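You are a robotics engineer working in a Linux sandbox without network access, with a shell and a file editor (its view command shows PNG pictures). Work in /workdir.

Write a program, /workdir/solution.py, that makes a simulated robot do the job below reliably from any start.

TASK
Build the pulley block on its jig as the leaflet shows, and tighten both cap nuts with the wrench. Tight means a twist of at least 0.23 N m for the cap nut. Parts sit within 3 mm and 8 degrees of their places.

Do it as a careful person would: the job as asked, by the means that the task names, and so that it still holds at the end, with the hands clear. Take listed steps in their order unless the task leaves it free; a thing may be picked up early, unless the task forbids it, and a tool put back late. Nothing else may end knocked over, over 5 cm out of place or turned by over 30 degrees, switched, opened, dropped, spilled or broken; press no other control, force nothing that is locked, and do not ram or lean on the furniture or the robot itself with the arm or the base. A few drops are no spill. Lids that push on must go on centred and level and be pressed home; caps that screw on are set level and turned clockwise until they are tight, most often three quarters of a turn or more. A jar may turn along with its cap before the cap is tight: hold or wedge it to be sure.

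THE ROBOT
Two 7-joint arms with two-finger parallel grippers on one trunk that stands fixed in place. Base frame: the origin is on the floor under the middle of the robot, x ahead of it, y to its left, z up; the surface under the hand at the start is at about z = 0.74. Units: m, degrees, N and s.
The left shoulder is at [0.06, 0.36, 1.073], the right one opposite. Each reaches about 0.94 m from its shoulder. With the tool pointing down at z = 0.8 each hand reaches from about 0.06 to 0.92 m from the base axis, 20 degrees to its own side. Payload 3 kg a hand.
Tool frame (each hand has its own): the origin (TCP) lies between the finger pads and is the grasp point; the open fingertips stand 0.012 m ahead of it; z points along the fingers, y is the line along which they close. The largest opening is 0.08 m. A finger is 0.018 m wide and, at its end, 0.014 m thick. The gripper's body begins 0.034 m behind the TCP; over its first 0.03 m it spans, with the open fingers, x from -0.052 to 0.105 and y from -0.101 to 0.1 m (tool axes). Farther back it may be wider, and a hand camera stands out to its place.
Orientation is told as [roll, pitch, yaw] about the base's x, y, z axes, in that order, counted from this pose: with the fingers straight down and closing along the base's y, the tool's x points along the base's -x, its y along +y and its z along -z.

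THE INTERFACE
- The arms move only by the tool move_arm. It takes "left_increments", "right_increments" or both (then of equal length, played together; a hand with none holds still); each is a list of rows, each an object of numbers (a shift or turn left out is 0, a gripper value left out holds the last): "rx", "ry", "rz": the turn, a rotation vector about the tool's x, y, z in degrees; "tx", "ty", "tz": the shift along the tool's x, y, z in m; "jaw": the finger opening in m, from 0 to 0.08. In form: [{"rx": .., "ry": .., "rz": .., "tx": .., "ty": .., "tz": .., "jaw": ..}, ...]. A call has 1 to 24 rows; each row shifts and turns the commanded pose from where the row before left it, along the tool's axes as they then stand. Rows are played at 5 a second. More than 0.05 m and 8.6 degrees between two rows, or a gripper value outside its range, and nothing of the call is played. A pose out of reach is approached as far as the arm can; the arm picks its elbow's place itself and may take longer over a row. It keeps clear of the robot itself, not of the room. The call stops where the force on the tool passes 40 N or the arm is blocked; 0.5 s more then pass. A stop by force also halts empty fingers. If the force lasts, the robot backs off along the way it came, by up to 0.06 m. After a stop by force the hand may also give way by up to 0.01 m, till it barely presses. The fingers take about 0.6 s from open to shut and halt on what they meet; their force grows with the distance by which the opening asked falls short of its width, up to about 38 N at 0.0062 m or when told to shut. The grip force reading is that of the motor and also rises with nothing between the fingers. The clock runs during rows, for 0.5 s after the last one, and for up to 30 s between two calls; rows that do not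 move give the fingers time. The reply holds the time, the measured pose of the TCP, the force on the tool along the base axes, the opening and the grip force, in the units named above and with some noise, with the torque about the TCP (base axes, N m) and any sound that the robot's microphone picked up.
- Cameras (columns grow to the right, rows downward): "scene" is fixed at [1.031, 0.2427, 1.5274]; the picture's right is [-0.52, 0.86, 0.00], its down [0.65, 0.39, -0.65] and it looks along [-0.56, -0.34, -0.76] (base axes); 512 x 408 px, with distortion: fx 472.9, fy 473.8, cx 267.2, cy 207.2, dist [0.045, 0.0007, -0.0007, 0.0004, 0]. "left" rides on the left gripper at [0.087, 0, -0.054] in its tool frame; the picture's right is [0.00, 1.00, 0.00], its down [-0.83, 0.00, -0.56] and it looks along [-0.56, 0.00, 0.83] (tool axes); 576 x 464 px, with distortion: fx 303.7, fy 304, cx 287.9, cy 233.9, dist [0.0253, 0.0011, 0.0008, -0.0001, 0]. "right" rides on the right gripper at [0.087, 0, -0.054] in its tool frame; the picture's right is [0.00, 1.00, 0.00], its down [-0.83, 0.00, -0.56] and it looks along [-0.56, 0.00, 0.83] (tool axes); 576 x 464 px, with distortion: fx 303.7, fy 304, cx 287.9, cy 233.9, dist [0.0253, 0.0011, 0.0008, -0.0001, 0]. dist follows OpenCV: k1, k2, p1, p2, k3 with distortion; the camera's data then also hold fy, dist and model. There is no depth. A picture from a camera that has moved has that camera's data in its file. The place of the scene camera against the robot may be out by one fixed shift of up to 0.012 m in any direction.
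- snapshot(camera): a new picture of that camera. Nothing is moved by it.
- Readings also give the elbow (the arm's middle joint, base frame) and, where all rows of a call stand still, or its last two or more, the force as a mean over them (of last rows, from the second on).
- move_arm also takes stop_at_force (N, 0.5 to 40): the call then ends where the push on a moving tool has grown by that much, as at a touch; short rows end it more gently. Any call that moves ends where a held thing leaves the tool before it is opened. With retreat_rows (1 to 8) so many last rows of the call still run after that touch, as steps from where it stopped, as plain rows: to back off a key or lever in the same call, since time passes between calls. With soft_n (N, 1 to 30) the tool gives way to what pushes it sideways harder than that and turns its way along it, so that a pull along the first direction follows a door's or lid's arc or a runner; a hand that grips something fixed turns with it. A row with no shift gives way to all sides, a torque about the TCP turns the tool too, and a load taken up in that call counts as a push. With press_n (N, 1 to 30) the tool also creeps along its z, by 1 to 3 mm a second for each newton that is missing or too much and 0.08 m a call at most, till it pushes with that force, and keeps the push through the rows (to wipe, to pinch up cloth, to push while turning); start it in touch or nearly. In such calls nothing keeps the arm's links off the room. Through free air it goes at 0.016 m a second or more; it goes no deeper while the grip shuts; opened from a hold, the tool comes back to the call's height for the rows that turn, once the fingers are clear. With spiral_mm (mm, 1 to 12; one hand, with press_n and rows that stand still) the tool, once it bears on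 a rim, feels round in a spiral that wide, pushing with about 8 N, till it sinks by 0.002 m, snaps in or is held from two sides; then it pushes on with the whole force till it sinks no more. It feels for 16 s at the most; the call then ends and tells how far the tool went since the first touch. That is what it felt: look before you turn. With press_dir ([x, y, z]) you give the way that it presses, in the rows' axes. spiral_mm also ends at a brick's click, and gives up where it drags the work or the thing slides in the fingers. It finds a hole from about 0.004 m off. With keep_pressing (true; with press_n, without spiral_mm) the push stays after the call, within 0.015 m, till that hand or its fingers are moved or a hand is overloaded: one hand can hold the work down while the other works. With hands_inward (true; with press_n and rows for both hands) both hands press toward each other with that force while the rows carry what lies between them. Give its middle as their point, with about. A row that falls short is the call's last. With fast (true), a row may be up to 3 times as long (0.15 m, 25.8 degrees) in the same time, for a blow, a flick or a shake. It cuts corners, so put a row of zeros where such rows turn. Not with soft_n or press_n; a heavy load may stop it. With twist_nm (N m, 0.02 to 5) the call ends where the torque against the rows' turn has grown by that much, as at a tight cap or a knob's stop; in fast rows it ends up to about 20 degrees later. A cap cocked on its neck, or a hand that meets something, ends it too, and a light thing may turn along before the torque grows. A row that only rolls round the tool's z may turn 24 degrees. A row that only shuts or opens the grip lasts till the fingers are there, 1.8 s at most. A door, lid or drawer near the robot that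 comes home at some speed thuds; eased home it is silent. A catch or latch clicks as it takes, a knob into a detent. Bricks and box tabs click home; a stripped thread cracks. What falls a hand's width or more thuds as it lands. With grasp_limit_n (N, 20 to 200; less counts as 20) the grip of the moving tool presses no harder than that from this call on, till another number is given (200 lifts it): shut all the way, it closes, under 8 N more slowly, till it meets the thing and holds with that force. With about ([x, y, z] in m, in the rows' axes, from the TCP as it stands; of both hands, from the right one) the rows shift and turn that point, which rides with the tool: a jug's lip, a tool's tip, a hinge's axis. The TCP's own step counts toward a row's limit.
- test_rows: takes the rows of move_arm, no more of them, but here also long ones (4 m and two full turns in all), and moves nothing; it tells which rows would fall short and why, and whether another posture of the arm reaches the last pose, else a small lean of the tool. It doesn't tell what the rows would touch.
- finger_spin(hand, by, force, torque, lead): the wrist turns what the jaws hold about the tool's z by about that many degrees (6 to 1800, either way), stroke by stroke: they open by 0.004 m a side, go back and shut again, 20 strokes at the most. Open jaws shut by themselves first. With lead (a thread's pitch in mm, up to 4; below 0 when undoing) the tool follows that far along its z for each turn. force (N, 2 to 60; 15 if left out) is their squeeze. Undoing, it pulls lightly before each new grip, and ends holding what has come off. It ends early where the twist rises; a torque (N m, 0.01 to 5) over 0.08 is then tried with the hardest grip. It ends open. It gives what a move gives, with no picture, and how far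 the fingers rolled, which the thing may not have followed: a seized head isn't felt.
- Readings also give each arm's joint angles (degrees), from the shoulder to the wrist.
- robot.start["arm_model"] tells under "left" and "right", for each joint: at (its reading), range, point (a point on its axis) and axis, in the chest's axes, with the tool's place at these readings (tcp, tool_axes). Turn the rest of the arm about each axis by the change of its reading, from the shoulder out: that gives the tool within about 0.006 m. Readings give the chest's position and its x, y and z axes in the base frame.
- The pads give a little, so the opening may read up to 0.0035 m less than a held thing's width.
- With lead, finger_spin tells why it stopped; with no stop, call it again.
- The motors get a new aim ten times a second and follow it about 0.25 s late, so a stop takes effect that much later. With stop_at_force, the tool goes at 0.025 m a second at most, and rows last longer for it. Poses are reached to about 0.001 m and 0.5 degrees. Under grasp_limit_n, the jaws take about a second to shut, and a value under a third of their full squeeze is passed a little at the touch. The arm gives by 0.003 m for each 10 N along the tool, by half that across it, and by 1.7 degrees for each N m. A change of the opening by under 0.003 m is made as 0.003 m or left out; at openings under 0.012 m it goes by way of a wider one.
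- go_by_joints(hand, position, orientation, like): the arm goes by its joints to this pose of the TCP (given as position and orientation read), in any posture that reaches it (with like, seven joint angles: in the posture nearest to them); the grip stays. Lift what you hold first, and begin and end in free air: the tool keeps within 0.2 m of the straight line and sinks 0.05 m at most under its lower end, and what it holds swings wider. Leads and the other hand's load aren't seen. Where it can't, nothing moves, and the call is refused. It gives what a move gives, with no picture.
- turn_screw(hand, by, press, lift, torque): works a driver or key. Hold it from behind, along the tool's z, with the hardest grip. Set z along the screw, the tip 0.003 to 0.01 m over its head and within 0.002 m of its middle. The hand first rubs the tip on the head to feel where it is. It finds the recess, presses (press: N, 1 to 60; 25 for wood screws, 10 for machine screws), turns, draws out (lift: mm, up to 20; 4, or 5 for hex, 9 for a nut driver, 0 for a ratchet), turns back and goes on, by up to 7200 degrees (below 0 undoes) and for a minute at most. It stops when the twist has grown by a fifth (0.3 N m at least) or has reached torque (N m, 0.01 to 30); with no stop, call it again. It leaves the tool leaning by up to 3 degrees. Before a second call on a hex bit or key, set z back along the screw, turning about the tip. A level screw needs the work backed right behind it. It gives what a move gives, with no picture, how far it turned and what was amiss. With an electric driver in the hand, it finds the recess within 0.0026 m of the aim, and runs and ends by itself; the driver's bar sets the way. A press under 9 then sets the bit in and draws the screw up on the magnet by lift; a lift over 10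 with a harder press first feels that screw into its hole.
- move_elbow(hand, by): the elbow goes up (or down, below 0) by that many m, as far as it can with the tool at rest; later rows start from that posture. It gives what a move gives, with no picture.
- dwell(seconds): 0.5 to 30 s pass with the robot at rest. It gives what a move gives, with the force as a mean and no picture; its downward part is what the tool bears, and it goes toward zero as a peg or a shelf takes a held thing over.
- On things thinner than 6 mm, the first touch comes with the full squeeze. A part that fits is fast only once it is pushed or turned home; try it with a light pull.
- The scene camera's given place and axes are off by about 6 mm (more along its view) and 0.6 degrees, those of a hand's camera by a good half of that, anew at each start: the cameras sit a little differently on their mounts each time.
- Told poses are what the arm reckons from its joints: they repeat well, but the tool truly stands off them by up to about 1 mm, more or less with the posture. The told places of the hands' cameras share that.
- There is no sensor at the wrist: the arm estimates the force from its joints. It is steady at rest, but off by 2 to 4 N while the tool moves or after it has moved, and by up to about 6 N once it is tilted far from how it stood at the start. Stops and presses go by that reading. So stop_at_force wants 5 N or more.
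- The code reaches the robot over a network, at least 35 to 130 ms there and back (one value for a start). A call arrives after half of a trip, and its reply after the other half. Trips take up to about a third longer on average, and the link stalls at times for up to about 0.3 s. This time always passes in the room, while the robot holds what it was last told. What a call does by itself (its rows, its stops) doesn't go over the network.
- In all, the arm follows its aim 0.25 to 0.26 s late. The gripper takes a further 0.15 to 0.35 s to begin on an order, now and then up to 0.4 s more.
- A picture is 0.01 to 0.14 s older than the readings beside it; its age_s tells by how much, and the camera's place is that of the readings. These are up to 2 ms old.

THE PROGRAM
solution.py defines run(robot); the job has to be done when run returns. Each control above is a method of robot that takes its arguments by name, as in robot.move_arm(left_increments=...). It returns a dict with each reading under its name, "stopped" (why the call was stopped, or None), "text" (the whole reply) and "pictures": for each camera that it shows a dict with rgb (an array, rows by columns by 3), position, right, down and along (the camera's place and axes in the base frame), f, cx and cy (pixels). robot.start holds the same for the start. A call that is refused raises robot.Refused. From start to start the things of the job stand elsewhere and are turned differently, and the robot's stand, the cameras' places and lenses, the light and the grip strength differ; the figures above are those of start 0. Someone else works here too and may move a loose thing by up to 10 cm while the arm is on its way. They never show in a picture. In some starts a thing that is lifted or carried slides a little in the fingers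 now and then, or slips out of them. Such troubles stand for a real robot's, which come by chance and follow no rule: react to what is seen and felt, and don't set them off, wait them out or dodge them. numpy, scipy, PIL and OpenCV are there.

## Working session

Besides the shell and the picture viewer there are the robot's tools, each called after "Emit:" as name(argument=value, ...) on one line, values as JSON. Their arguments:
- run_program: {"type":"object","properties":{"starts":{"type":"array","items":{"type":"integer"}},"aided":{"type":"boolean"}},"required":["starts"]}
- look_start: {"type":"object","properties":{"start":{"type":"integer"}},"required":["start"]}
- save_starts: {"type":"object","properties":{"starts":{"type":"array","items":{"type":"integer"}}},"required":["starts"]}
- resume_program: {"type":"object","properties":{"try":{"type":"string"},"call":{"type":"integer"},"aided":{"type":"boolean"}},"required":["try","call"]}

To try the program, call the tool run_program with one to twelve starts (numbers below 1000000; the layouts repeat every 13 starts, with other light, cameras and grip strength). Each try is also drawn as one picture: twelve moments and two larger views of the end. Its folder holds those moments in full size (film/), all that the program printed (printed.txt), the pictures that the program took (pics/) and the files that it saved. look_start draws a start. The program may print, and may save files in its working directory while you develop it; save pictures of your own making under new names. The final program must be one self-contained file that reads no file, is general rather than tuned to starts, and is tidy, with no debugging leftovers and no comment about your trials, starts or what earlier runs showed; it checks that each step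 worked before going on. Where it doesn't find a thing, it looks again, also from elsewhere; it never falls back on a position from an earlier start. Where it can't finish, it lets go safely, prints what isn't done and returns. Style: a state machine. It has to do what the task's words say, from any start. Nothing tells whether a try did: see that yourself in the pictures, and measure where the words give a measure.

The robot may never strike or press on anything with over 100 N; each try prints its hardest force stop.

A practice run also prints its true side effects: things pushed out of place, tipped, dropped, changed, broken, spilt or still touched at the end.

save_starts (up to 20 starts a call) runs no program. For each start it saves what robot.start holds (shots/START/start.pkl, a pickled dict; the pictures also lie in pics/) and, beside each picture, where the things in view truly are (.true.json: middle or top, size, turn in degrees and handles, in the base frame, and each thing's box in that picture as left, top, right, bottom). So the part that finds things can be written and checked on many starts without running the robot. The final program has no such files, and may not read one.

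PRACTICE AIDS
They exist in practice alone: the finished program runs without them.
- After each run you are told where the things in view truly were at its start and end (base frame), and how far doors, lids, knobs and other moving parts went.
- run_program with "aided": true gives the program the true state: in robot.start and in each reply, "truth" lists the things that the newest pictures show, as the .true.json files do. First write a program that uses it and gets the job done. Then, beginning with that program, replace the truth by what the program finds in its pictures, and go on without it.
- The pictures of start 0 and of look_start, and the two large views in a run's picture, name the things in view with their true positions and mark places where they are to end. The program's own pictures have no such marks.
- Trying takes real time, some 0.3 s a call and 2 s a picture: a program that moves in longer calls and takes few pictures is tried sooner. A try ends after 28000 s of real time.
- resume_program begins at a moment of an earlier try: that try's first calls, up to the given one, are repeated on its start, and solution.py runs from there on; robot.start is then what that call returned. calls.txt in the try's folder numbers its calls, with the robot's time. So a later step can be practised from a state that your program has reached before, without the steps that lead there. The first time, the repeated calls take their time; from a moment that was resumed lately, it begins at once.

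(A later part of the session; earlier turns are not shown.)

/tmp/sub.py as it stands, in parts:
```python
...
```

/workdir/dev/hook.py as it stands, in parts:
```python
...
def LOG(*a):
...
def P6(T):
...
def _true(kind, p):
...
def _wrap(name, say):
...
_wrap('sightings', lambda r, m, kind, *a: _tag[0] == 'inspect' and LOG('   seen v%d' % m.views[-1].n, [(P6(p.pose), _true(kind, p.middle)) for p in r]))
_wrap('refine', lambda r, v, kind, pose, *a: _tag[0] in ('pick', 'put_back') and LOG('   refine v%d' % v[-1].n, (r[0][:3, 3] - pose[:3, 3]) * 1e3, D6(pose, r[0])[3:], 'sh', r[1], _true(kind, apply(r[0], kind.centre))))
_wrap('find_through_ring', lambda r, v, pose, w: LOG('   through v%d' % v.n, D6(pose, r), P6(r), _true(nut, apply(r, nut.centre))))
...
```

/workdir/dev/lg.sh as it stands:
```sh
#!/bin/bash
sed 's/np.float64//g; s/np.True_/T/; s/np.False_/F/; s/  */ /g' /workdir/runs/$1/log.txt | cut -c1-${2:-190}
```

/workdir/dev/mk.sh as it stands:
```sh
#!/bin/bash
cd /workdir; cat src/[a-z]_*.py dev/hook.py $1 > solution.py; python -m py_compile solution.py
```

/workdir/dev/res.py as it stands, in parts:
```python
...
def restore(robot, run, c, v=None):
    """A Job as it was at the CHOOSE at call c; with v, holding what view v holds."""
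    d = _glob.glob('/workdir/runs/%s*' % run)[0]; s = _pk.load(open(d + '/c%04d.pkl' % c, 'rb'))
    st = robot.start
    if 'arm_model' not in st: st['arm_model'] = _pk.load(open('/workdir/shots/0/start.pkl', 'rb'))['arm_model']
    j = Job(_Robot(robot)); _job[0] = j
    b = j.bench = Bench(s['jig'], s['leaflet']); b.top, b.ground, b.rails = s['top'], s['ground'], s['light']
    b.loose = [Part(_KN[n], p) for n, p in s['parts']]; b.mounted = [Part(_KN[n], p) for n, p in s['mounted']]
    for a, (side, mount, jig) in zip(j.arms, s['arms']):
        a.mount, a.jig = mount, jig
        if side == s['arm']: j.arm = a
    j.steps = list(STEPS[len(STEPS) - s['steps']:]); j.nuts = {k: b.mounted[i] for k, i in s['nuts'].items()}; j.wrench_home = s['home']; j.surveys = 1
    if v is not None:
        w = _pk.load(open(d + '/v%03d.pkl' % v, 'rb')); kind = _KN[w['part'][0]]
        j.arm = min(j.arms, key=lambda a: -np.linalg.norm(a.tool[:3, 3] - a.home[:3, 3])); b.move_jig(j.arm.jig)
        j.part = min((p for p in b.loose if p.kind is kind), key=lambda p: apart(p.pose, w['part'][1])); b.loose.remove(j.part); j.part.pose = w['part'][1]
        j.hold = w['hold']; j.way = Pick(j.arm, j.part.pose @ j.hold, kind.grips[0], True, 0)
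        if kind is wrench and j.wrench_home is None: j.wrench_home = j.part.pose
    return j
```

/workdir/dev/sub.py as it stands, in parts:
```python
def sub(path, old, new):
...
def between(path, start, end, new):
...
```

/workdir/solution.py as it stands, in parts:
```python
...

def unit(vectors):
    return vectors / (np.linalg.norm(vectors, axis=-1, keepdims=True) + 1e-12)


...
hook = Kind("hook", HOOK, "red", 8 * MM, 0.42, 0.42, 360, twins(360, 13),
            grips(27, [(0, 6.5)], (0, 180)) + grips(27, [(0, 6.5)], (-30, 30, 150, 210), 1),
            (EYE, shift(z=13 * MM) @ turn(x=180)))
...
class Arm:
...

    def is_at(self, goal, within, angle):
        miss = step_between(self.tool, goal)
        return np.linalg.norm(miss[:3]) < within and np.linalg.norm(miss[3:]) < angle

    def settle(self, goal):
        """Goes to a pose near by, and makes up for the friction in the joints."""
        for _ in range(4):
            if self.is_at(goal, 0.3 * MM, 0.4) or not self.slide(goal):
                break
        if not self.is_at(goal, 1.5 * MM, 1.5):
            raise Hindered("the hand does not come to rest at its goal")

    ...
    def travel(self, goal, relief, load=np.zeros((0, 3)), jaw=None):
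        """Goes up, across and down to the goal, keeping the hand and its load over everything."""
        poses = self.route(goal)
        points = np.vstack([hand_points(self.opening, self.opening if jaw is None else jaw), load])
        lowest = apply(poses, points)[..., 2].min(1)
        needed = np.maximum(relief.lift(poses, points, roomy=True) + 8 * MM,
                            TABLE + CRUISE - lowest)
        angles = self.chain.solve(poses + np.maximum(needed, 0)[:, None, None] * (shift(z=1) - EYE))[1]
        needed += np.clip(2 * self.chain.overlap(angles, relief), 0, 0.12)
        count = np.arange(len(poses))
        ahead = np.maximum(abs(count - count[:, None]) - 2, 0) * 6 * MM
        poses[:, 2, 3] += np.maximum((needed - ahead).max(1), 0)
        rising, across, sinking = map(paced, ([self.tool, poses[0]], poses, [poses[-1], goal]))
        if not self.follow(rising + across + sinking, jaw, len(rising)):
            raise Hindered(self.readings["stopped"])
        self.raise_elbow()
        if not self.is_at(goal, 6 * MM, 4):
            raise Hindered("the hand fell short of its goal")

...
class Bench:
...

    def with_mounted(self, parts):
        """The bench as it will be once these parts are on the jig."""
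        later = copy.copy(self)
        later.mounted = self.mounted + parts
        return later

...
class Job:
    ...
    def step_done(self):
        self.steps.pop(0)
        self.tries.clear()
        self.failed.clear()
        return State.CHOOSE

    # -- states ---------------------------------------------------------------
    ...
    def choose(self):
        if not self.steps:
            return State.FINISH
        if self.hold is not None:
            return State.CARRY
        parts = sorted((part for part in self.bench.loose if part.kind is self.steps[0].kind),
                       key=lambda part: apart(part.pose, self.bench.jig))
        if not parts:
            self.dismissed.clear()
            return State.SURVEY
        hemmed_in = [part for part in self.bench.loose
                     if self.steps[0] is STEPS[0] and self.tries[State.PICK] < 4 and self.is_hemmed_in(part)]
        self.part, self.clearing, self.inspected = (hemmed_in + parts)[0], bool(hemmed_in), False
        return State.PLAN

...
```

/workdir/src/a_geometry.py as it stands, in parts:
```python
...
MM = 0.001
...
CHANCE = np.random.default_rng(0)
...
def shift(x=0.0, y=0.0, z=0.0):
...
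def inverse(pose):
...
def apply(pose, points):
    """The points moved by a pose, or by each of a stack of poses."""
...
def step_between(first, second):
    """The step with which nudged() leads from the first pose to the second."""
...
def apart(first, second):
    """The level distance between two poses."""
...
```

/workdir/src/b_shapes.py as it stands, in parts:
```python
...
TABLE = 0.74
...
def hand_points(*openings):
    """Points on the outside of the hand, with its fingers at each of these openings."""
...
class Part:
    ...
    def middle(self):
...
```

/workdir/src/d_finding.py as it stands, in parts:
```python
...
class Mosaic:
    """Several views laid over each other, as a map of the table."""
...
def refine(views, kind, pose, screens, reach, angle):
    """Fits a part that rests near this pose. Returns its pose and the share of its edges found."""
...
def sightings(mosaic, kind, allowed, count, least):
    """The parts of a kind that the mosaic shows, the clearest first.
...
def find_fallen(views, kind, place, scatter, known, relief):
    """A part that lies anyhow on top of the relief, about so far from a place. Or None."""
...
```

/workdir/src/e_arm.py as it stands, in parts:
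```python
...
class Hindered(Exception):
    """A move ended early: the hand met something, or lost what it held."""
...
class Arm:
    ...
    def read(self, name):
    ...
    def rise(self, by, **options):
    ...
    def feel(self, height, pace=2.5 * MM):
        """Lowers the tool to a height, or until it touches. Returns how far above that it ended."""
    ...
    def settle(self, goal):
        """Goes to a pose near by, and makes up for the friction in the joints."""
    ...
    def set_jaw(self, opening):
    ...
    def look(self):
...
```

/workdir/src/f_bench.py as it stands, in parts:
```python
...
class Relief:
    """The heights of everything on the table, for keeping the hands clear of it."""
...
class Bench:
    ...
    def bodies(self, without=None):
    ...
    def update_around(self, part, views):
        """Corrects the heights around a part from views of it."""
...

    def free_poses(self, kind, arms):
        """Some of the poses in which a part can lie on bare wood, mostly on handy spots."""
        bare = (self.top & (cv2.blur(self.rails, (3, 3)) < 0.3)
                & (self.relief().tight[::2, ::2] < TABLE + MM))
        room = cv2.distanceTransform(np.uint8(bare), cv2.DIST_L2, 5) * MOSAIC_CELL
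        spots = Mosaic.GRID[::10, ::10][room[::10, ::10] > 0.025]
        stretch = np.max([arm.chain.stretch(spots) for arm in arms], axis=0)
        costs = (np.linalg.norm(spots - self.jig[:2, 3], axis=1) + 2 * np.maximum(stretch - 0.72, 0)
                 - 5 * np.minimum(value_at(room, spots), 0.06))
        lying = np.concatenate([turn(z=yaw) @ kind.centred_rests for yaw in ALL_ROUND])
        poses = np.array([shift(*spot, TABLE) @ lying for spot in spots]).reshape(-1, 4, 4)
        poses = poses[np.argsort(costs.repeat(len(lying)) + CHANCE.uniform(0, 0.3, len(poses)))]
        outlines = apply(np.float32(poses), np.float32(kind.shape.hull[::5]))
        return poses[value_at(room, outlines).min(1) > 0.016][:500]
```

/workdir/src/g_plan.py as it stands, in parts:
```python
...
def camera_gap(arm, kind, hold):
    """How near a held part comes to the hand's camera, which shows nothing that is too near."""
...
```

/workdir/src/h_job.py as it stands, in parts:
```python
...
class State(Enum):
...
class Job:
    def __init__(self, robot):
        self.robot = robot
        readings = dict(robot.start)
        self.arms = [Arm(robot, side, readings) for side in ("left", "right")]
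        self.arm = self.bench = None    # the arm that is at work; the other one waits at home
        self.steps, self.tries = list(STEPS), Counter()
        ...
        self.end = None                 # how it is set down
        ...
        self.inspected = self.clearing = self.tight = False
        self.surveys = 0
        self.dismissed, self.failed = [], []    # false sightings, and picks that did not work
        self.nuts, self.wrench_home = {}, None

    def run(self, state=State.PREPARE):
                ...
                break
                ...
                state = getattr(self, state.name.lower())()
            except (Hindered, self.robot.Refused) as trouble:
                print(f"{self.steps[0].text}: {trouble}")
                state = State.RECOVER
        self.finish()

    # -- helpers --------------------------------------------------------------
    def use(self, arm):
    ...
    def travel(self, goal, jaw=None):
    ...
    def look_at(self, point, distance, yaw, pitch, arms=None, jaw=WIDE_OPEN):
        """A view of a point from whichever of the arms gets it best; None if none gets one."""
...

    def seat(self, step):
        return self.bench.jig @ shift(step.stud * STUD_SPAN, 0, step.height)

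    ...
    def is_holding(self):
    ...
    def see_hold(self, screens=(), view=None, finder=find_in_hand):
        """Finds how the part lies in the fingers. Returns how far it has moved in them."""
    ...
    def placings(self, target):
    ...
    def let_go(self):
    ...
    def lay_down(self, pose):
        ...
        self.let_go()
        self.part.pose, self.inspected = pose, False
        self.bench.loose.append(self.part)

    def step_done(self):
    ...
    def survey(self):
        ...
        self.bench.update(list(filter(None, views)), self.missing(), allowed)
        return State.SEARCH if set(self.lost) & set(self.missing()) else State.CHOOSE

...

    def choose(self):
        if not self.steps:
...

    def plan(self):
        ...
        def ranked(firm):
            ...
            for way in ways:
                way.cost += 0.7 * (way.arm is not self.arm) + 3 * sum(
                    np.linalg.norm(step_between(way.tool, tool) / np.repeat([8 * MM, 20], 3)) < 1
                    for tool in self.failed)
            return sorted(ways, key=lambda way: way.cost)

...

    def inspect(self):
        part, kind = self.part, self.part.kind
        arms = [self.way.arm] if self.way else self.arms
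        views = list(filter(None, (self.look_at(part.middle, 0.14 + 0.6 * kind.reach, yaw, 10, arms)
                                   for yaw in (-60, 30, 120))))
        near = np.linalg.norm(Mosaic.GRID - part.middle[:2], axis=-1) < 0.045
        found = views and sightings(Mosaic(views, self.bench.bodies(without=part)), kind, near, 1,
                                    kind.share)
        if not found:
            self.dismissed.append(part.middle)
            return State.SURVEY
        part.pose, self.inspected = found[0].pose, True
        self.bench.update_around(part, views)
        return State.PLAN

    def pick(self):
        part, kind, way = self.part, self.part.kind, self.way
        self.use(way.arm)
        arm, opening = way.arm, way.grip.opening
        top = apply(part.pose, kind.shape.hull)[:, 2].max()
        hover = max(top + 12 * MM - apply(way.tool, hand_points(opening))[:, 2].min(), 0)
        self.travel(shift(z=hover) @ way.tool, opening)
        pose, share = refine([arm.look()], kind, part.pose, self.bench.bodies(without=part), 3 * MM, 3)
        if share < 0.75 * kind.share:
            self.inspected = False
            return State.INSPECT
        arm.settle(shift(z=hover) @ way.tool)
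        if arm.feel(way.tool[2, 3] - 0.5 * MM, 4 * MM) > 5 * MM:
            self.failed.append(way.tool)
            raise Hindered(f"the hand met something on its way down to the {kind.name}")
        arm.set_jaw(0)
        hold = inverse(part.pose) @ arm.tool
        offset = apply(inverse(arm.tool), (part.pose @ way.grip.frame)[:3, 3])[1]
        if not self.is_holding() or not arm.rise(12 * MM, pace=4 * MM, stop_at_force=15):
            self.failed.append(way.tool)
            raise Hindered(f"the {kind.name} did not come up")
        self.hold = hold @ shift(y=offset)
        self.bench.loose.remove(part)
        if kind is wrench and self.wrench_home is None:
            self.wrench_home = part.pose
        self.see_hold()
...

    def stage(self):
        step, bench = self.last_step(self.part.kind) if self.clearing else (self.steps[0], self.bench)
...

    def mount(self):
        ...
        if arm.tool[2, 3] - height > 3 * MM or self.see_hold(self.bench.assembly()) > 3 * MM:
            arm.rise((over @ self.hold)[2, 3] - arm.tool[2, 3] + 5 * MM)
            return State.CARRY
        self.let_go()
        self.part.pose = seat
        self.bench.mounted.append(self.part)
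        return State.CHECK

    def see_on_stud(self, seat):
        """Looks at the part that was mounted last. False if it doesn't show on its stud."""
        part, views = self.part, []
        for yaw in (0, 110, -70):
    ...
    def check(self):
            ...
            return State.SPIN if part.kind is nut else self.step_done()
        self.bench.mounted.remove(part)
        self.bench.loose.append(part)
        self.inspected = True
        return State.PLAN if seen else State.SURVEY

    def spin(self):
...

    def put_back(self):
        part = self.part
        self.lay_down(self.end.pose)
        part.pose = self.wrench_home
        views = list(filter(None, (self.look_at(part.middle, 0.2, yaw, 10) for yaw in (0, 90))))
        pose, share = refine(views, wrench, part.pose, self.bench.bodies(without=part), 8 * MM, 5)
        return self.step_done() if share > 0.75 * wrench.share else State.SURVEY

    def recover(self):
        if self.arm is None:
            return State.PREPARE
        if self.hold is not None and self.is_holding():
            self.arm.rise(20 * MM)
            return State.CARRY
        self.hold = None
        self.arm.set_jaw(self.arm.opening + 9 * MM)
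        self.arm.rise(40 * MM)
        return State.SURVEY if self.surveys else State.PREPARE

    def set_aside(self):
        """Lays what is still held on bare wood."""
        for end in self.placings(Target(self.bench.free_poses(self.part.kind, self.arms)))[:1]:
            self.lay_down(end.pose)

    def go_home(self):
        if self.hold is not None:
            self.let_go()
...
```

```bash
cd /workdir && grep -h " ! " runs/02[134]*/log.txt | sed 's/[0-9.]\+/N/g' | cut -c1-150 | sort | uniq -c | sort -rn | head -20; python - <<'E'
import re,glob,numpy as np
D=[]
for f in glob.glob('/workdir/runs/02[134]*/log.txt'):
    k=None
    for l in open(f):
        if l.startswith('PICK'): k=l.split(' call')[0][5:]
        elif l[0]!=' ': k=None
        m=re.match(r'\s+refine v(\d+) \[(.*?)\] \[(.*?)\] sh (\S+) (.*)',l)
        if m and k: D.append((np.linalg.norm(np.array(m[2].split(),float)[:2]),k,float(m[4]),f[14:25],m[1],m[5]))
D.sort(reverse=True); print(len(D)); [print(d) for d in D[:12]]
D.sort(key=lambda d:d[2]); [print(d) for d in D[:8]]
E
```

```text
    101       ! N move_arm {} hardest press of base, trunk or arm so far: N N
     18       ! N finger_spin ['hand'] fingers rolled: N | strokes: N | stopped: the twist at the wrist rose to the torque asked for
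     15       ! N move_arm {'stop_at_force': N} stopped in row N (left hand): the force on the tool changed by as much as was asked; the commanded pose now li
     12       ! N finger_spin ['hand'] fingers rolled: N | strokes: N
      9       ! N move_arm [] left hand out of reach, approached as far as the arm can: row N (row N: the arm is stretched; short by N m and N degrees)
      9       ! N move_arm ['stop_at_force'] stopped in row N (right hand): touch
      9       ! N finger_spin {'hand': 'right', 'by': N, 'force': N, 'torque': N, 'lead': N} fingers rolled: N | strokes: N | stopped: the twist at the wrist 
      7       ! N move_arm {'stop_at_force': N} stopped in row N (right hand): the force on the tool changed by as much as was asked; the commanded pose now l
      6       ! N move_arm {} the right forearm leant on something, up to N N | hardest press of base, trunk or arm so far: N N | stopped in row N (right hand
      6       ! N move_arm [] stopped in row N (right hand): the held thing left the tool
      6       ! N finger_spin {'hand': 'right', 'by': N, 'force': N, 'torque': N, 'lead': N} fingers rolled: N | strokes: N
      6       ! N finger_spin {'hand': 'left', 'by': N, 'force': N, 'torque': N, 'lead': N} fingers rolled: N | strokes: N | stopped: the twist at the wrist r
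      4       ! N move_arm {} right hand out of reach, approached as far as the arm can: row N (row N: the arm would meet the other arm; short by N m and N de
      4       ! N move_arm {'stop_at_force': N} the right forearm leant on something, up to N N
      4       ! N finger_spin {'hand': 'left', 'by': N, 'force': N, 'torque': N, 'lead': N} fingers rolled: N | strokes: N
      3       ! N move_elbow {'hand': 'left', 'by': N} left hand out of reach, approached as far as the arm can: row N
      3       ! N move_elbow ['hand'] left hand out of reach, approached as far as the arm can: row N
      3       ! N move_arm {'press_n': N, 'spiral_mm': N, 'press_dir': [npNfloatN(-N), npNfloatN(N), npNfloatN(N)]} the left tool went since the first touch: 
      2       ! N move_elbow {'hand': 'right', 'by': N} right hand out of reach, approached as far as the arm can: row N
      2       ! N move_arm {} the right forearm leant on something, up to N N | hardest press of base, trunk or arm so far: N N
136
(np.float64(4.688123291894103), 'wrench', 0.36, '023_start0/', '150', 'true[3, -4, -1] y151.0 t1')
(np.float64(3.9549715548913875), 'wrench', 0.45, '023_start0/', '114', 'true[-3, -2, 2] y-180.0 t2')
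(np.float64(3.7022830793984407), 'sheave', 0.11, '024_start9/', '47', 'true[-59, 61, 0] y71.0 t0')
(np.float64(3.51869293914658), 'wrench', 0.34, '023_start0/', '144', 'true[3, -3, -1] y151.0 t1')
(np.float64(2.223150917054441), 'wrench', 0.39, '023_start0/', '156', 'true[-2, 0, -2] y151.0 t1')
(np.float64(2.2227235545609356), 'disc', 0.66, '021_start2/', '38', 'true[-2, 0, -1] y-172.0 t0')
(np.float64(1.6787197502859135), 'disc', 0.74, '024_start12', '46', 'true[0, 1, -1] y-88.0 t0')
(np.float64(1.6733499335165973), 'wrench', 0.38, '023_start0/', '138', 'true[-1, 0, 0] y151.0 t1')
(np.float64(1.1615506876585282), 'wrench', 0.37, '023_start0/', '132', 'true[-1, 0, -1] y151.0 t1')
(np.float64(1.101135777277262), 'wrench', 0.37, '023_start0/', '126', 'true[-1, 0, -1] y151.0 t1')
(np.float64(1.0558882516630252), 'disc', 0.78, '024_start2/', '38', 'true[1, 1, -1] y-172.0 t0')
(np.float64(0.9464142856064673), 'disc', 0.76, '021_start10', '38', 'true[0, 0, 0] y175.0 t15')
(np.float64(3.7022830793984407), 'sheave', 0.11, '024_start9/', '47', 'true[-59, 61, 0] y71.0 t0')
(np.float64(3.51869293914658), 'wrench', 0.34, '023_start0/', '144', 'true[3, -3, -1] y151.0 t1')
(np.float64(0.539351462406472), 'cap nut', 0.34, '024_start9/', '107', 'true[0, 0, -1] y12.0 t90')
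(np.float64(0.7496665925596524), 'wrench', 0.35, '023_start0/', '120', 'true[-1, -2, 0] y151.0 t1')
(np.float64(0.35608987629529715), 'cap nut', 0.35, '023_start0/', '103', 'true[0, 0, -1] y-44.0 t90')
(np.float64(4.688123291894103), 'wrench', 0.36, '023_start0/', '150', 'true[3, -4, -1] y151.0 t1')
(np.float64(1.1615506876585282), 'wrench', 0.37, '023_start0/', '132', 'true[-1, 0, -1] y151.0 t1')
(np.float64(1.101135777277262), 'wrench', 0.37, '023_start0/', '126', 'true[-1, 0, -1] y151.0 t1')
```

```bash
cd /workdir && cat > /tmp/e.py <<'E'
exec(open('/workdir/dev/sub.py').read())
sub('f','''    def free_poses(self''','''    def find_fallen(self, views, part, scatter):
        """A part that lies anyhow, about so far from where it was known to be. Or None."""
        known = self.bodies(without=part)
        return find_fallen(views, part.kind, part.middle, scatter, known, Relief(self.fixed, known))

    def find_resting(self, views, part):
        """A part that rests on the table, near where it was known to be. Or None."""
        near = np.linalg.norm(Mosaic.GRID - part.middle[:2], axis=-1) < 0.045
        mosaic = Mosaic(views, self.bodies(without=part))
        return next(iter(sightings(mosaic, part.kind, near, 1, part.kind.share)), None)

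    def free_poses(self''')
sub('h','''        self.dismissed, self.failed = [], []    # false sightings, and picks that did not work
''','''        self.handled = []               # the parts that a hand has been at, where they were last
        self.dismissed = []             # the places of false sightings
        self.failed = []                # the tool's poses in which this step did not work
''')
sub('h','except (Hindered, self.robot.Refused) as trouble:\n                print(f"{self','except self.troubles as trouble:\n                print(f"{self')
sub('h','except (Hindered, self.robot.Refused) as trouble:','except self.troubles as trouble:')
sub('h','''        readings = dict(robot.start)
''','''        self.troubles = Hindered, robot.Refused, ValueError, cv2.error
        readings = dict(robot.start)
''')
sub('h','''    def seat(self''','''    def look_around(self, point, distance, yaws, arms=None):
        views = list(filter(None, (self.look_at(point, distance, yaw, 10, arms) for yaw in yaws)))
        if not views:
            raise Hindered("neither hand gets a view of the part")
        return views

    def missing(self):
        """One kind for each part that is still needed and not known to lie anywhere."""
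        due = Counter([step.kind for step in self.steps if step.state is State.MOUNT] + [wrench])
        return list((due - Counter(part.kind for part in self.bench.loose)).elements())

    def lost_part(self):
        """Of the kinds that are missing, the part that a hand was at last. Or None."""
        return next((part for part in reversed(self.handled) if part.kind in self.missing()), None)

    def lose(self):
        """Forgets where the part is, and tells how to look for it."""
        self.bench.remove(self.part)
        near_jig = self.part is self.lost_part() and apart(self.part.pose, self.bench.jig) < 0.12
        return State.SEARCH if near_jig else State.SURVEY

    def mistrust(self, tool):
        """The cost of a pose for being like those that did not work."""
        return 3 * sum(np.linalg.norm(step_between(tool, other) / np.repeat([8 * MM, 20], 3)) < 1
                       for other in self.failed)

    def seat(self''')
between('h','''        return State.SEARCH if set(self.lost)''','''    def choose(self''','''        return State.SEARCH if self.lost_part() and self.tries[State.SEARCH] < 5 else State.CHOOSE

    def search(self):
        lost, step = self.lost_part(), self.steps[0]
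        aside = CHANCE.normal(0, 0.04, 2) * (self.tries[State.SEARCH] > 1)
        guess = Part(lost.kind, shift(*aside, TABLE + 0.03 - lost.middle[2]) @ lost.pose)
        views = self.look_around(guess.middle, 0.19 + 0.5 * lost.kind.reach, (-60, 10, 80, 150))
        part = self.bench.find_fallen(views, guess, 0.06)
        if part is None:
            return State.SURVEY
        self.part = part
        if part.kind is step.kind and step.state is State.MOUNT:
            seat = max(self.target(step).poses, key=lambda seat: np.sum((seat * part.pose)[:3, :3]))
            if np.linalg.norm(Part(part.kind, seat).middle - part.middle) < 3 * MM:
                return self.leave_on(seat)
        self.bench.loose.append(part)
        return State.CHOOSE

''')
sub('h','''                way.cost += 0.7 * (way.arm is not self.arm) + 3 * sum(
                    np.linalg.norm(step_between(way.tool, tool) / np.repeat([8 * MM, 20], 3)) < 1
                    for tool in self.failed)
''','''                way.cost += 0.7 * (way.arm is not self.arm) + self.mistrust(way.tool)
''')
between('h','''    def inspect(self''','''    def stage(self''','''    def inspect(self):
        part, bench = self.part, self.bench
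        views = self.look_around(part.middle, 0.14 + 0.6 * part.kind.reach, (-60, 30, 120),
                                 self.way and [self.way.arm])
        found = bench.find_fallen(views, part, 5 * MM) if part.fallen else bench.find_resting(views, part)
        if found is None:
            self.dismissed.append(part.middle)
            return self.lose()
        part.pose, self.inspected = found.pose, True
        bench.update_around(part, views)
        return State.PLAN

    def pick(self):
        part, kind, way, arm = self.part, self.part.kind, self.way, self.way.arm
        self.use(arm)
        self.handled.append(part)
        top = apply(part.pose, kind.shape.hull)[:, 2].max()
        hover = max(top + 12 * MM - apply(way.tool, hand_points(way.grip.opening))[:, 2].min(), 0)
        self.travel(shift(z=hover) @ way.tool, way.grip.opening)
        pose, share = refine([arm.look()], kind, part.pose, self.bench.bodies(without=part), 3 * MM, 3)
        if share < 0.75 * kind.share or apart(pose, part.pose) > 4 * MM:
            self.failed.append(way.tool)
            return State.INSPECT
        arm.settle(shift(z=hover) @ way.tool)
        if arm.feel(way.tool[2, 3] - 0.5 * MM, 4 * MM) > 5 * MM:
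            raise Hindered(f"the hand met something on its way down to the {kind.name}")
        arm.set_jaw(0)
        hold = inverse(part.pose) @ arm.tool
        offset = apply(inverse(arm.tool), (part.pose @ way.grip.frame)[:3, 3])[1]
        on_nut = kind is wrench and any(apart(part.pose, other.pose) < 4 * MM for other in self.nuts.values())
        if not (self.is_holding() and (on_nut or arm.rise(12 * MM, pace=4 * MM, stop_at_force=15))):
            raise Hindered(f"the {kind.name} did not come up")
        self.hold = hold @ shift(y=offset)
        self.bench.remove(part)
        if kind is wrench and self.wrench_home is None:
            self.wrench_home = part.pose
        self.see_hold()
        return State.LIFT_OFF if on_nut else State.CARRY

    def carry(self):
        target = self.target(self.steps[0])
        slipped = np.linalg.norm(step_between(self.way.tool, self.part.pose @ self.hold)[3:])
        firm = self.way.firm and slipped < 14 and camera_gap(self.arm, self.part.kind, self.hold) > 0.026
        ends = not self.clearing and (firm or not target.firm) and self.placings(target)
        if not ends:
            return State.STAGE
        self.end = min(ends, key=lambda end: end.cost + self.mistrust(end.pose @ self.hold))
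        return self.steps[0].state

''')
sub('h','''                print(f"{self.steps[0].text}: {trouble}")
''','''                print(f"{self.steps[0].text}: {trouble}")
                if state is State.PICK:
                    self.failed.append(self.way.tool)
''')
sub('h','''            arm.rise((over @ self.hold)[2, 3] - arm.tool[2, 3] + 5 * MM)
            return State.CARRY
        self.let_go()
        self.part.pose = seat
        self.bench.mounted.append(self.part)
        return State.CHECK
''','''            arm.rise((over @ self.hold)[2, 3] - arm.tool[2, 3] + 5 * MM)
            return State.STAGE if self.tries[State.MOUNT] % 3 == 0 else State.CARRY
        self.let_go()
        return self.leave_on(seat)

    def leave_on(self, seat):
        self.part.pose = seat
        self.bench.mounted.append(self.part)
        return State.CHECK
''')
sub('h','''        self.bench.mounted.remove(part)
        self.bench.loose.append(part)
        self.inspected = True
        return State.PLAN if seen else State.SURVEY
''','''        if not seen:
            return self.lose()
        self.bench.remove(part)
        self.bench.loose.append(part)
        self.inspected = part.fallen = True
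        return State.PLAN
''')
sub('h','''            self.bench.mounted.remove(part)
            return State.SURVEY
''','''            return self.lose()
''')
sub('h','''        self.part.pose, self.inspected = pose, False
''','''        self.part.pose, self.part.fallen, self.inspected = pose, False, False
''')
between('h','''    def put_back(self''','''    def set_aside(self''','''    def put_back(self):
        part = self.part
        self.lay_down(self.end.pose)
        found = self.bench.find_resting(self.look_around(part.middle, 0.2, (0, 90)), part)
        if found is None:
            return self.lose()
        part.pose = found.pose
        miss = step_between(self.wrench_home, part.pose)
        return self.step_done() if np.linalg.norm(miss[:3]) < 0.02 and abs(miss[5]) < 10 else State.PLAN

    def recover(self):
        if self.arm is None:
            return State.PREPARE
        if self.hold is not None and self.is_holding():
            self.failed += [self.end.pose @ self.hold] if self.end else []
            self.arm.rise(20 * MM)
            return State.CARRY
        if self.hold is not None:
            self.part.pose, self.hold = self.arm.tool @ inverse(self.hold), None
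        self.arm.set_jaw(self.arm.opening + 9 * MM)
        self.arm.rise(40 * MM)
        if self.hindered in (State.PREPARE, State.SURVEY, State.SEARCH, State.CHECK, State.SPIN):
            return self.hindered
        return self.lose()

''')
sub('h','''                state = State.RECOVER
''','''                self.hindered, state = state, State.RECOVER
''')
sub('h','''        self.surveys = 0
''','''        self.surveys = 0
        self.hindered = None            # the state that could not go on
''')
E
python /tmp/e.py; sed -n 68,112p src/h_job.py
```

```text
            for row, height in enumerate(np.linspace(start, end, rows))] + [shift(z=end)]


class Job:
    def __init__(self, robot):
        self.robot = robot
        self.troubles = Hindered, robot.Refused, ValueError, cv2.error
        readings = dict(robot.start)
        self.arms = [Arm(robot, side, readings) for side in ("left", "right")]
        self.arm = self.bench = None    # the arm that is at work; the other one waits at home
        self.steps, self.tries = list(STEPS), Counter()
        self.part = self.way = None     # the part that is dealt with, and how it is taken
        self.end = None                 # how it is set down
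        self.hold = None                # the tool's pose in that part's frame, while it is held
        self.inspected = self.clearing = self.tight = False
        self.surveys = 0
        self.hindered = None            # the state that could not go on
        self.handled = []               # the parts that a hand has been at, where they were last
        self.dismissed = []             # the places of false sightings
        self.failed = []                # the tool's poses in which this step did not work
        self.nuts, self.wrench_home = {}, None

    def run(self, state=State.PREPARE):
        while state is not State.FINISH:
            self.tries[state] += 1
            if self.tries[state] > MOST_TRIES.get(state, 8):
                break
            try:
                state = getattr(self, state.name.lower())()
            except self.troubles as trouble:
                print(f"{self.steps[0].text}: {trouble}")
                if state is State.PICK:
                    self.failed.append(self.way.tool)
                self.hindered, state = state, State.RECOVER
        self.finish()

    # -- helpers --------------------------------------------------------------

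    def use(self, arm):
        if self.arm not in (None, arm):
            self.arm.travel(self.arm.home, self.bench.relief())
        self.arm = arm
        if arm.jig is not None:
            self.bench.move_jig(arm.jig)
```

```bash
cd /workdir && cat > /tmp/e.py <<'E'
exec(open('/workdir/dev/sub.py').read())
sub('f','''    def with_mounted(self''','''    def remove(self, part):
        self.loose = [other for other in self.loose if other is not part]
        self.mounted = [other for other in self.mounted if other is not part]

    def with_mounted(self''')
between('h','''    def put_back(self''','''    def recover(self''','''    def put_back(self):
        self.lay_down(self.end.pose)
        return State.INSPECT

''')
sub('h','''        bench.update_around(part, views)
        return State.PLAN
''','''        bench.update_around(part, views)
        if self.steps[0].state is State.PUT_BACK and is_near(part.pose, self.wrench_home, 0.025, 15):
            return self.step_done()
        return State.PLAN
''')
sub('a','''def unit(vectors)''','''def is_near(first, second, within, angle):
    miss = step_between(first, second)
    return np.linalg.norm(miss[:3]) < within and np.linalg.norm(miss[3:]) < angle


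def unit(vectors)''')
between('e','    def is_at(self','    def settle(','')
sub('e','self.is_at(goal, 0.3','is_near(self.tool, goal, 0.3')
sub('e','self.is_at(goal, 1.5','is_near(self.tool, goal, 1.5')
sub('e','self.is_at(goal, 6','is_near(self.tool, goal, 6')
sub('h','''3 * sum(np.linalg.norm(step_between(tool, other) / np.repeat([8 * MM, 20], 3)) < 1
                       for other in self.failed)''','3 * sum(is_near(tool, other, 8 * MM, 18) for other in self.failed)')
sub('h','''                if state is State.PICK:
                    self.failed.append(self.way.tool)
''','')
sub('h','''        if self.hindered in (State.PREPARE, State.SURVEY, State.SEARCH, State.CHECK, State.SPIN):
            return self.hindered
        return self.lose()
''','''        if self.hindered is State.PICK:
            self.failed.append(self.way.tool)
        if self.hindered in (State.PREPARE, State.CHECK, State.SPIN):
            return self.hindered
        return self.lose() if self.part else State.SURVEY
''')
sub('h','''        self.bench.remove(self.part)
        near_jig = self.part is self.lost_part() and apart(self.part.pose, self.bench.jig) < 0.12
''','''        part, self.part = self.part, None
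        self.bench.remove(part)
        near_jig = part is self.lost_part() and apart(part.pose, self.bench.jig) < 0.12
''')
sub('h','''        self.failed.clear()
        return State.CHOOSE
''','''        self.failed.clear()
        return State.FINISH if not self.steps else State.CHOOSE if self.hold is None else State.CARRY
''')
sub('h','''        if not self.steps:
            return State.FINISH
        if self.hold is not None:
            return State.CARRY
''','''        self.part = None
''')
E
python /tmp/e.py; sed -i "s/b.top,b.ground,b.rails=\(.\)\['top'\]/b.fixed=\1['ground']; &/" dev/st.py dev/dry.py; sed -i "s/b.top, b.ground, b.rails = s\['top'\]/b.fixed = s['ground']; &/" dev/res.py
python - <<'E'
s=open('/workdir/dev/hook.py').read()
s=s.replace("_wrap('refine'","_wrap('find_fallen', lambda r, v, kind, *a: LOG('   fallen v%d' % v[-1].n, r and (P6(r.pose), _true(kind, r.middle))))\n_wrap('refine'")
open('/workdir/dev/hook.py','w').write(s)
E
bash dev/mk.sh; python -m pyflakes solution.py 2>&1 | head; (python dev/dry.py 3 4 > /tmp/d1.txt 2>&1 & python dev/dry.py 7 8 > /tmp/d2.txt 2>&1; wait); cut -c1-700 /tmp/d1.txt /tmp/d2.txt
```

```text
python3.13: No module named pyflakes
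3 llar l0 c1.0 LAY(500,119,y-14,t0) eeve l0 c0.0 | eave l0 c1.4 | disc l15 c2.2 | eave l0 c0.5 | llar l0 c1.5 | hook l0 c1.5 | llar l0 c0.7 | late r0 c4.5 |  nut r8 c2.0 LAY(494,149,y30,t90)  nut l30 c6.3 | SURVEY! SURVEY! SURVEY! SURVEY! SURVEY! SURVEY! SURVEY! SURVEY! LEFT 4 60s
4 eeve r0 c0.7 | eave r0 c1.8 | disc r0 c0.2 | eave r0 c0.2 | llar r0 c1.7 | hook r0 c1.4 | llar r0 c0.3 | late r0 c0.4 |  nut l16 c5.9 LAY(617,30,y14,t90)  nut l38 c5.5 |  nut l0 c2.8 LAY(620,29,y180,t90)  nut l30 c5.6 | ench r11 c3.0x112 LAY(586,79,y0,t0) ench r0 c4.2x72 fit c2.7 y159 s30 fit c0.0 y-170 s48 fit c0.0 y-177 s48 back t14 +0 OK 39s
7 llar l15 c4.4 LAY(319,-40,y-135,t0) eeve r30 c4.2 | eave r0 c1.5 | disc r8 c1.4 | eave l0 c1.0 | llar l0 c1.8 | hook l0 c1.1 | llar l0 c0.1 | late r0 c1.1 |  nut r45 c7.1 |  nut r0 c0.3 | ench r15 c2.7x72 LAY(733,80,y180,t0) ench r0 c1.6x72 fit c0.0 y140 s48 fit c0.0 y15 s48 back t15 +0 OK 35s
8  nut l16 c4.3 LAY(650,57,y-105,t90) eeve l0 c1.1 | eave l0 c1.5 | disc l0 c0.3 | eave r23 c3.3 | llar r0 c2.4 | hook r0 c1.5 | llar r8 c1.4 | late r0 c0.5 |  nut r45 c5.5 |  nut l0 c2.8 LAY(382,-89,y-14,t90)  nut l30 c5.5 | ench l18 c3.9x72 LAY(546,59,y0,t0) ench r0 c2.8x72 fit c0.0 y-174 s48 fit c0.0 y8 s48 back t22 +0 OK 44s
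```

Emit:
run_program(starts=[16,21,23,4], aided=true)

```text
start 16: the program ran to its end; ended at 539 s after 173 calls; force stops 0; side effects: none; picture: runs/025_start16/film.png
truly, at the start (base frame, m): long axle sleeve middle [0.722, 0.214, 0.758], turned 71.0 degrees; nylon sheave middle [0.592, 0.15, 0.748], turned -110.0 degrees; short collar middle [0.586, -0.047, 0.746], turned -149.0 degrees; nylon sheave middle [0.831, 0.2, 0.748], turned 38.0 degrees; short collar middle [0.566, 0.224, 0.746], turned -124.0 degrees; divider disc middle [0.416, 0.146, 0.748], turned 180.0 degrees; cheek plate middle [0.263, 0.148, 0.749], turned -179.0 degrees; lifting hook middle [0.429, 0.053, 0.747], turned 0.0 degrees; cap nut middle [0.753, 0.027, 0.748], turned 13.0 degrees; cap nut middle [0.848, -0.003, 0.748], turned 90.0 degrees; leaflet middle [0.429, -0.204, 0.873], turned -174.0 degrees; wrench middle [0.335, -0.04, 0.755], turned -180.0 degrees
truly, at the end (base frame, m): long axle sleeve middle [0.722, 0.214, 0.758], turned 71.0 degrees; nylon sheave middle [0.592, 0.15, 0.748], turned -110.0 degrees; short collar middle [0.586, -0.047, 0.746], turned -149.0 degrees; nylon sheave middle [0.831, 0.2, 0.748], turned 38.0 degrees; short collar middle [0.566, 0.224, 0.746], turned -124.0 degrees; divider disc middle [0.416, 0.146, 0.748], turned 180.0 degrees; cheek plate middle [0.263, 0.148, 0.749], turned -179.0 degrees; lifting hook middle [0.429, 0.053, 0.747], turned 0.0 degrees; cap nut middle [0.753, 0.027, 0.748], turned 13.0 degrees; cap nut middle [0.848, -0.003, 0.748], turned 90.0 degrees
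Not done: the sleeve on its stud
Not done: the first sheave on the sleeve
Not done: the disc on the sleeve
Not done: the second sheave on the sleeve
Not done: the first collar on its stud
Not done: the hook on its stud
Not done: the second collar on its stud
Not done: the cheek plate on both studs
Not done: a cap nut over the sheaves
Not done: a cap nut over the hook
Not done: tightening the nut over the hook
Not done: tightening the nut over the sheaves
Not done: the wrench back in its place

start 21: the program ran to its end; ended at 1454 s after 460 calls; force stops 1, the hardest at 40 N; side effects: none; picture: runs/025_start21/film.png
truly, at the start (base frame, m): long axle sleeve middle [0.695, -0.076, 0.758], turned -53.0 degrees; nylon sheave middle [0.871, -0.13, 0.748], turned -174.0 degrees; short collar middle [0.559, -0.054, 0.746], turned 104.0 degrees; nylon sheave middle [0.708, -0.005, 0.748], turned -96.0 degrees; short collar middle [0.797, -0.033, 0.746], turned -149.0 degrees; divider disc middle [0.399, -0.078, 0.741], turned -178.0 degrees; cheek plate middle [0.34, 0.035, 0.752], turned 180.0 degrees; lifting hook middle [0.486, -0.086, 0.747], turned 91.0 degrees; cap nut middle [0.622, -0.064, 0.748], turned 51.0 degrees; cap nut middle [0.781, 0.034, 0.748], turned -81.0 degrees; leaflet middle [0.512, -0.333, 0.873], turned 178.0 degrees; wrench middle [0.385, -0.19, 0.755], turned -180.0 degrees; ignition lead boot middle [0.565, -0.563, 0.747], turned 180.0 degrees
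truly, at the end (base frame, m): nylon sheave middle [0.676, -0.131, 0.792], turned -174.0 degrees; short collar middle [0.603, -0.13, 0.77], turned -79.0 degrees; nylon sheave middle [0.676, -0.13, 0.772], turned -111.0 degrees; divider disc middle [0.676, -0.13, 0.782], turned 3.0 degrees; cheek plate middle [0.64, -0.13, 0.803], turned 0.0 degrees; lifting hook middle [0.566, -0.128, 0.782], turned -179.0 degrees; cap nut middle [0.676, -0.13, 0.815], turned -31.0 degrees; cap nut middle [0.604, -0.13, 0.815], turned 107.0 degrees; leaflet middle [0.512, -0.333, 0.873], turned 178.0 degrees
Not done: tightening the nut over the hook
Not done: tightening the nut over the sheaves
Not done: the wrench back in its place

start 23: the program ran to its end; ended at 737 s after 288 calls; force stops 0; side effects: none; picture: runs/025_start23/film.png
truly, at the start (base frame, m): long axle sleeve middle [0.747, 0.075, 0.758], turned 33.0 degrees; nylon sheave middle [0.747, 0.152, 0.748], turned 14.0 degrees; short collar middle [0.815, 0.099, 0.746], turned 77.0 degrees; nylon sheave middle [0.592, 0.091, 0.748], turned 97.0 degrees; short collar middle [0.678, 0.095, 0.746], turned -84.0 degrees; divider disc middle [0.573, 0.218, 0.749], turned 175.0 degrees; cheek plate middle [0.429, 0.184, 0.752], turned 178.0 degrees; lifting hook middle [0.469, 0.046, 0.747], turned 2.0 degrees; cap nut middle [0.854, 0.217, 0.748], turned 3.0 degrees; cap nut middle [0.899, 0.109, 0.748], turned -85.0 degrees; leaflet middle [0.618, -0.213, 0.873], turned -169.0 degrees; wrench middle [0.485, -0.04, 0.755], turned -180.0 degrees
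truly, at the end (base frame, m): long axle sleeve middle [0.776, 0.02, 0.782], turned -175.0 degrees; nylon sheave middle [0.776, 0.02, 0.772], turned 59.0 degrees; short collar middle [0.704, 0.02, 0.796], turned -25.0 degrees; nylon sheave middle [0.777, 0.02, 0.792], turned -173.0 degrees; short collar middle [0.704, 0.02, 0.77], turned 140.0 degrees; divider disc middle [0.776, 0.02, 0.782], turned 85.0 degrees; cheek plate middle [0.429, 0.184, 0.752], turned 178.0 degrees; lifting hook middle [0.666, 0.022, 0.781], turned -179.0 degrees; cap nut middle [0.854, 0.217, 0.748], turned 3.0 degrees; cap nut middle [0.899, 0.109, 0.748], turned -85.0 degrees
Not done: the second collar on its stud
Not done: the cheek plate on both studs
Not done: a cap nut over the sheaves
Not done: a cap nut over the hook
Not done: tightening the nut over the hook
Not done: tightening the nut over the sheaves
Not done: the wrench back in its place

start 4: the program ran to its end; ended at 1711 s after 572 calls; force stops 0; side effects: none; picture: runs/025_start4/film.png
truly, at the start (base frame, m): long axle sleeve middle [0.804, -0.213, 0.758], turned 37.0 degrees; nylon sheave middle [0.693, -0.075, 0.748], turned -41.0 degrees; short collar middle [0.641, -0.191, 0.746], turned -6.0 degrees; nylon sheave middle [0.579, -0.208, 0.748], turned 175.0 degrees; short collar middle [0.626, -0.115, 0.746], turned 174.0 degrees; divider disc middle [0.699, -0.297, 0.741], turned -68.0 degrees; cheek plate middle [0.615, -0.41, 0.752], turned -90.0 degrees; lifting hook middle [0.759, -0.423, 0.747], turned 107.0 degrees; cap nut middle [0.745, 0.162, 0.748], turned -106.0 degrees; cap nut middle [0.64, 0.147, 0.748], turned 94.0 degrees; blue dripper middle [0.6, 0.22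, 0.754], turned -90.0 degrees; red dripper middle [0.68, 0.17, 0.754], turned -90.0 degrees; blanking cap middle [0.68, 0.29, 0.75], turned -90.0 degrees; yellow dripper middle [0.6, 0.34, 0.754], turned -90.0 degrees; wrench middle [0.84, -0.365, 0.755], turned -90.0 degrees; red dripper middle [0.68, 0.4, 0.754], turned -90.0 degrees
truly, at the end (base frame, m): nylon sheave middle [0.78, -0.074, 0.772], turned -120.0 degrees; nylon sheave middle [0.78, -0.074, 0.792], turned 85.0 degrees; short collar middle [0.78, -0.146, 0.77], turned 83.0 degrees; divider disc middle [0.779, -0.074, 0.782], turned -158.0 degrees; cheek plate middle [0.78, -0.11, 0.803], turned -90.0 degrees; lifting hook middle [0.778, -0.184, 0.782], turned -90.0 degrees; cap nut middle [0.78, -0.146, 0.815], turned -140.0 degrees; cap nut middle [0.78, -0.074, 0.815], turned -165.0 degrees
The pulley block is built and both nuts are tight.
```

```bash
cd /workdir; bash dev/lg.sh 025_start16 230 | head -24; echo; bash dev/lg.sh 025_start21 | sed -n '/INSPECT wrench/,$p' | head -60; echo;  bash dev/lg.sh 025_start23 | tail -32
```

```text
PREPARE call 0 t0 v0
 cal [-0.36 -1.01 0.02 0.16 -0.19 -0.22] (590.4 19.8 0.0 y-180.0 t0.0) 0.83
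 cal [ 0.68 -0.97 2.34 -0.13 0.08 0.1 ] (589.9 19.9 0.0 y180.0 t0.0) 0.74
SURVEY call 25 t58 v9
 loose [('late', 263, 148), ('ench', 334, -40), ('hook', 427, 53), ('eave', 831, 201), ('eave', 591, 150), ('disc', 416, 146), ('eeve', 722, 215), ('llar', 565, 224), ('llar', 585, -47), (' nut', 753, 27), (' nut', 866, 22)]
 cpu 42.9 MB 678
INSPECT collar call 41 t88 v17
 seen v19 []
SURVEY call 51 t142 v20
 loose []
SURVEY call 69 t174 v28
 loose []
 cpu 25.51 MB 678
SURVEY call 86 t223 v36
 loose []
 cpu 34.43 MB 678
SURVEY call 103 t275 v44
 loose []
 cpu 36.95 MB 678
SURVEY call 120 t334 v52
 loose []
SURVEY call 137 t393 v60
 loose []
 cpu 33.27 MB 678

INSPECT wrench call 439 t1389 v123
 seen v125 [('(478.1 -190.0 15.2 y180.0 t1.6)', 'true[1, 0, -1] y-180.0 t2')]
 plan ('left', '(406.1 -188.4 21.6 y-0.0 t162.0)', (4.2), F) 
PICK wrench call 446 t1406 v126
 refine v126 [ 0.42 -0.06 -0.23] [-0.01 0.06 -0.59] sh 0.54 true[0, 0, -1] y-180.0 t2
 feel short 0.49 (406.5 -188.6 21.6 y0.0 t162.2) [ 0.8 1.2 -0.9]
 hand v127 [ 2.34 -0.4 0.14] mid [ 0.6 -0.12 0.06] sh 0.63 w 16.2 true[0, -1, -1] y-179.0 t4
STAGE wrench call 456 t1437 v128
STAGE wrench call 456 t1437 v128
STAGE wrench call 456 t1437 v128
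STAGE wrench call 456 t1437 v128
STAGE wrench call 456 t1437 v128
STAGE wrench call 456 t1437 v128
STAGE wrench call 456 t1437 v128
STAGE wrench call 456 t1437 v128
FINISH wrench call 456 t1437 v128

 stud v80 [ 0.02 -0.1 0.22 -0.95 -0.04 0. ] sh 0.71 true[0, 0, 0] y140.0 t0
INSPECT hook call 242 t613 v81
 seen v83 [('(430.9 48.0 0.0 y0.8 t0.2)', 'true[1, 0, 1] y2.0 t0'), ('(431.0 47.9 13.0 y-3.2 t179.8)', 'true[1, -2, 1] y2.0 t0')]
 plan ('left', '(430.9 48.0 13.5 y0.8 t180.0)', (1.1), T) 
PICK hook call 249 t630 v84
 refine v84 [-0.26 -0.11 -0.01] [-0.01 -0.06 -0.22] sh 0.55 true[2, 0, 1] y2.0 t0
 feel short 0.6 (430.9 47.6 13.6 y0.7 t179.7) [-0.2 2.3 1.7]
 hand v85 [-0.58 -0.46 0.25] mid [-0.13 0.15 0.53] sh 0.47 w 26.2 true[2, -1, 0] y1.0 t1
MOUNT hook call 255 t647 v86
 hand v86 [-0.08 -0.4 0.01] mid [0.08 0.01 0.29] sh 0.53 w 26.2 true[-1, 0, 0] y-179.0 t1
 feel short -0.55 (704.1 19.9 49.9 y179.9 t178.9) [ 0. 0.9 -1.2]
 hand v87 [-0.51 -0.24 0.13] mid [-0.01 -0.01 0.06] sh 0.43 w 26.2 true[-1, 0, 0] y-179.0 t1
CHECK hook call 263 t675 v88
 stud v89 [-0.73 0.23 0.16 -0.87 3.29 -0.17] sh 0.66 true[-2, 0, 1] y-179.0 t4
INSPECT collar call 267 t683 v90
 seen v92 [('(815.1 98.8 -0.3 y0.0 t0.1)', 'true[0, 0, 0] y77.0 t0')]
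 plan ('left', '(814.9 99.4 14.6 y105.0 t172.5)', (2.3), T) 
PICK collar call 274 t701 v93
 refine v93 [ 0.03 -0.2 -0.09] [-0.01 0.01 -0. ] sh 0.66 true[0, 0, 1] y77.0 t0
 feel short 0.13 (814.7 99.7 14.2 y105.1 t172.4) [-0.1 1.3 -0.6]
 hand v94 [ 0. -0.3 -0.01] mid [ 0.02 0.09 -0. ] sh 0.53 w 20.5 true[0, 0, 0] y77.0 t0
MOUNT collar call 281 t716 v95
 hand v95 [ 0.22 16.55 -0.08] mid [-10.5 0.05 -11.93] sh 0.74 w 20.5 true[9, 0, -13] y-28.0 t0
STAGE collar call 284 t723 v96
STAGE collar call 284 t723 v96
STAGE collar call 284 t723 v96
STAGE collar call 284 t723 v96
STAGE collar call 284 t723 v96
STAGE collar call 284 t723 v96
STAGE collar call 284 t723 v96
STAGE collar call 284 t723 v96
FINISH collar call 284 t723 v96
```

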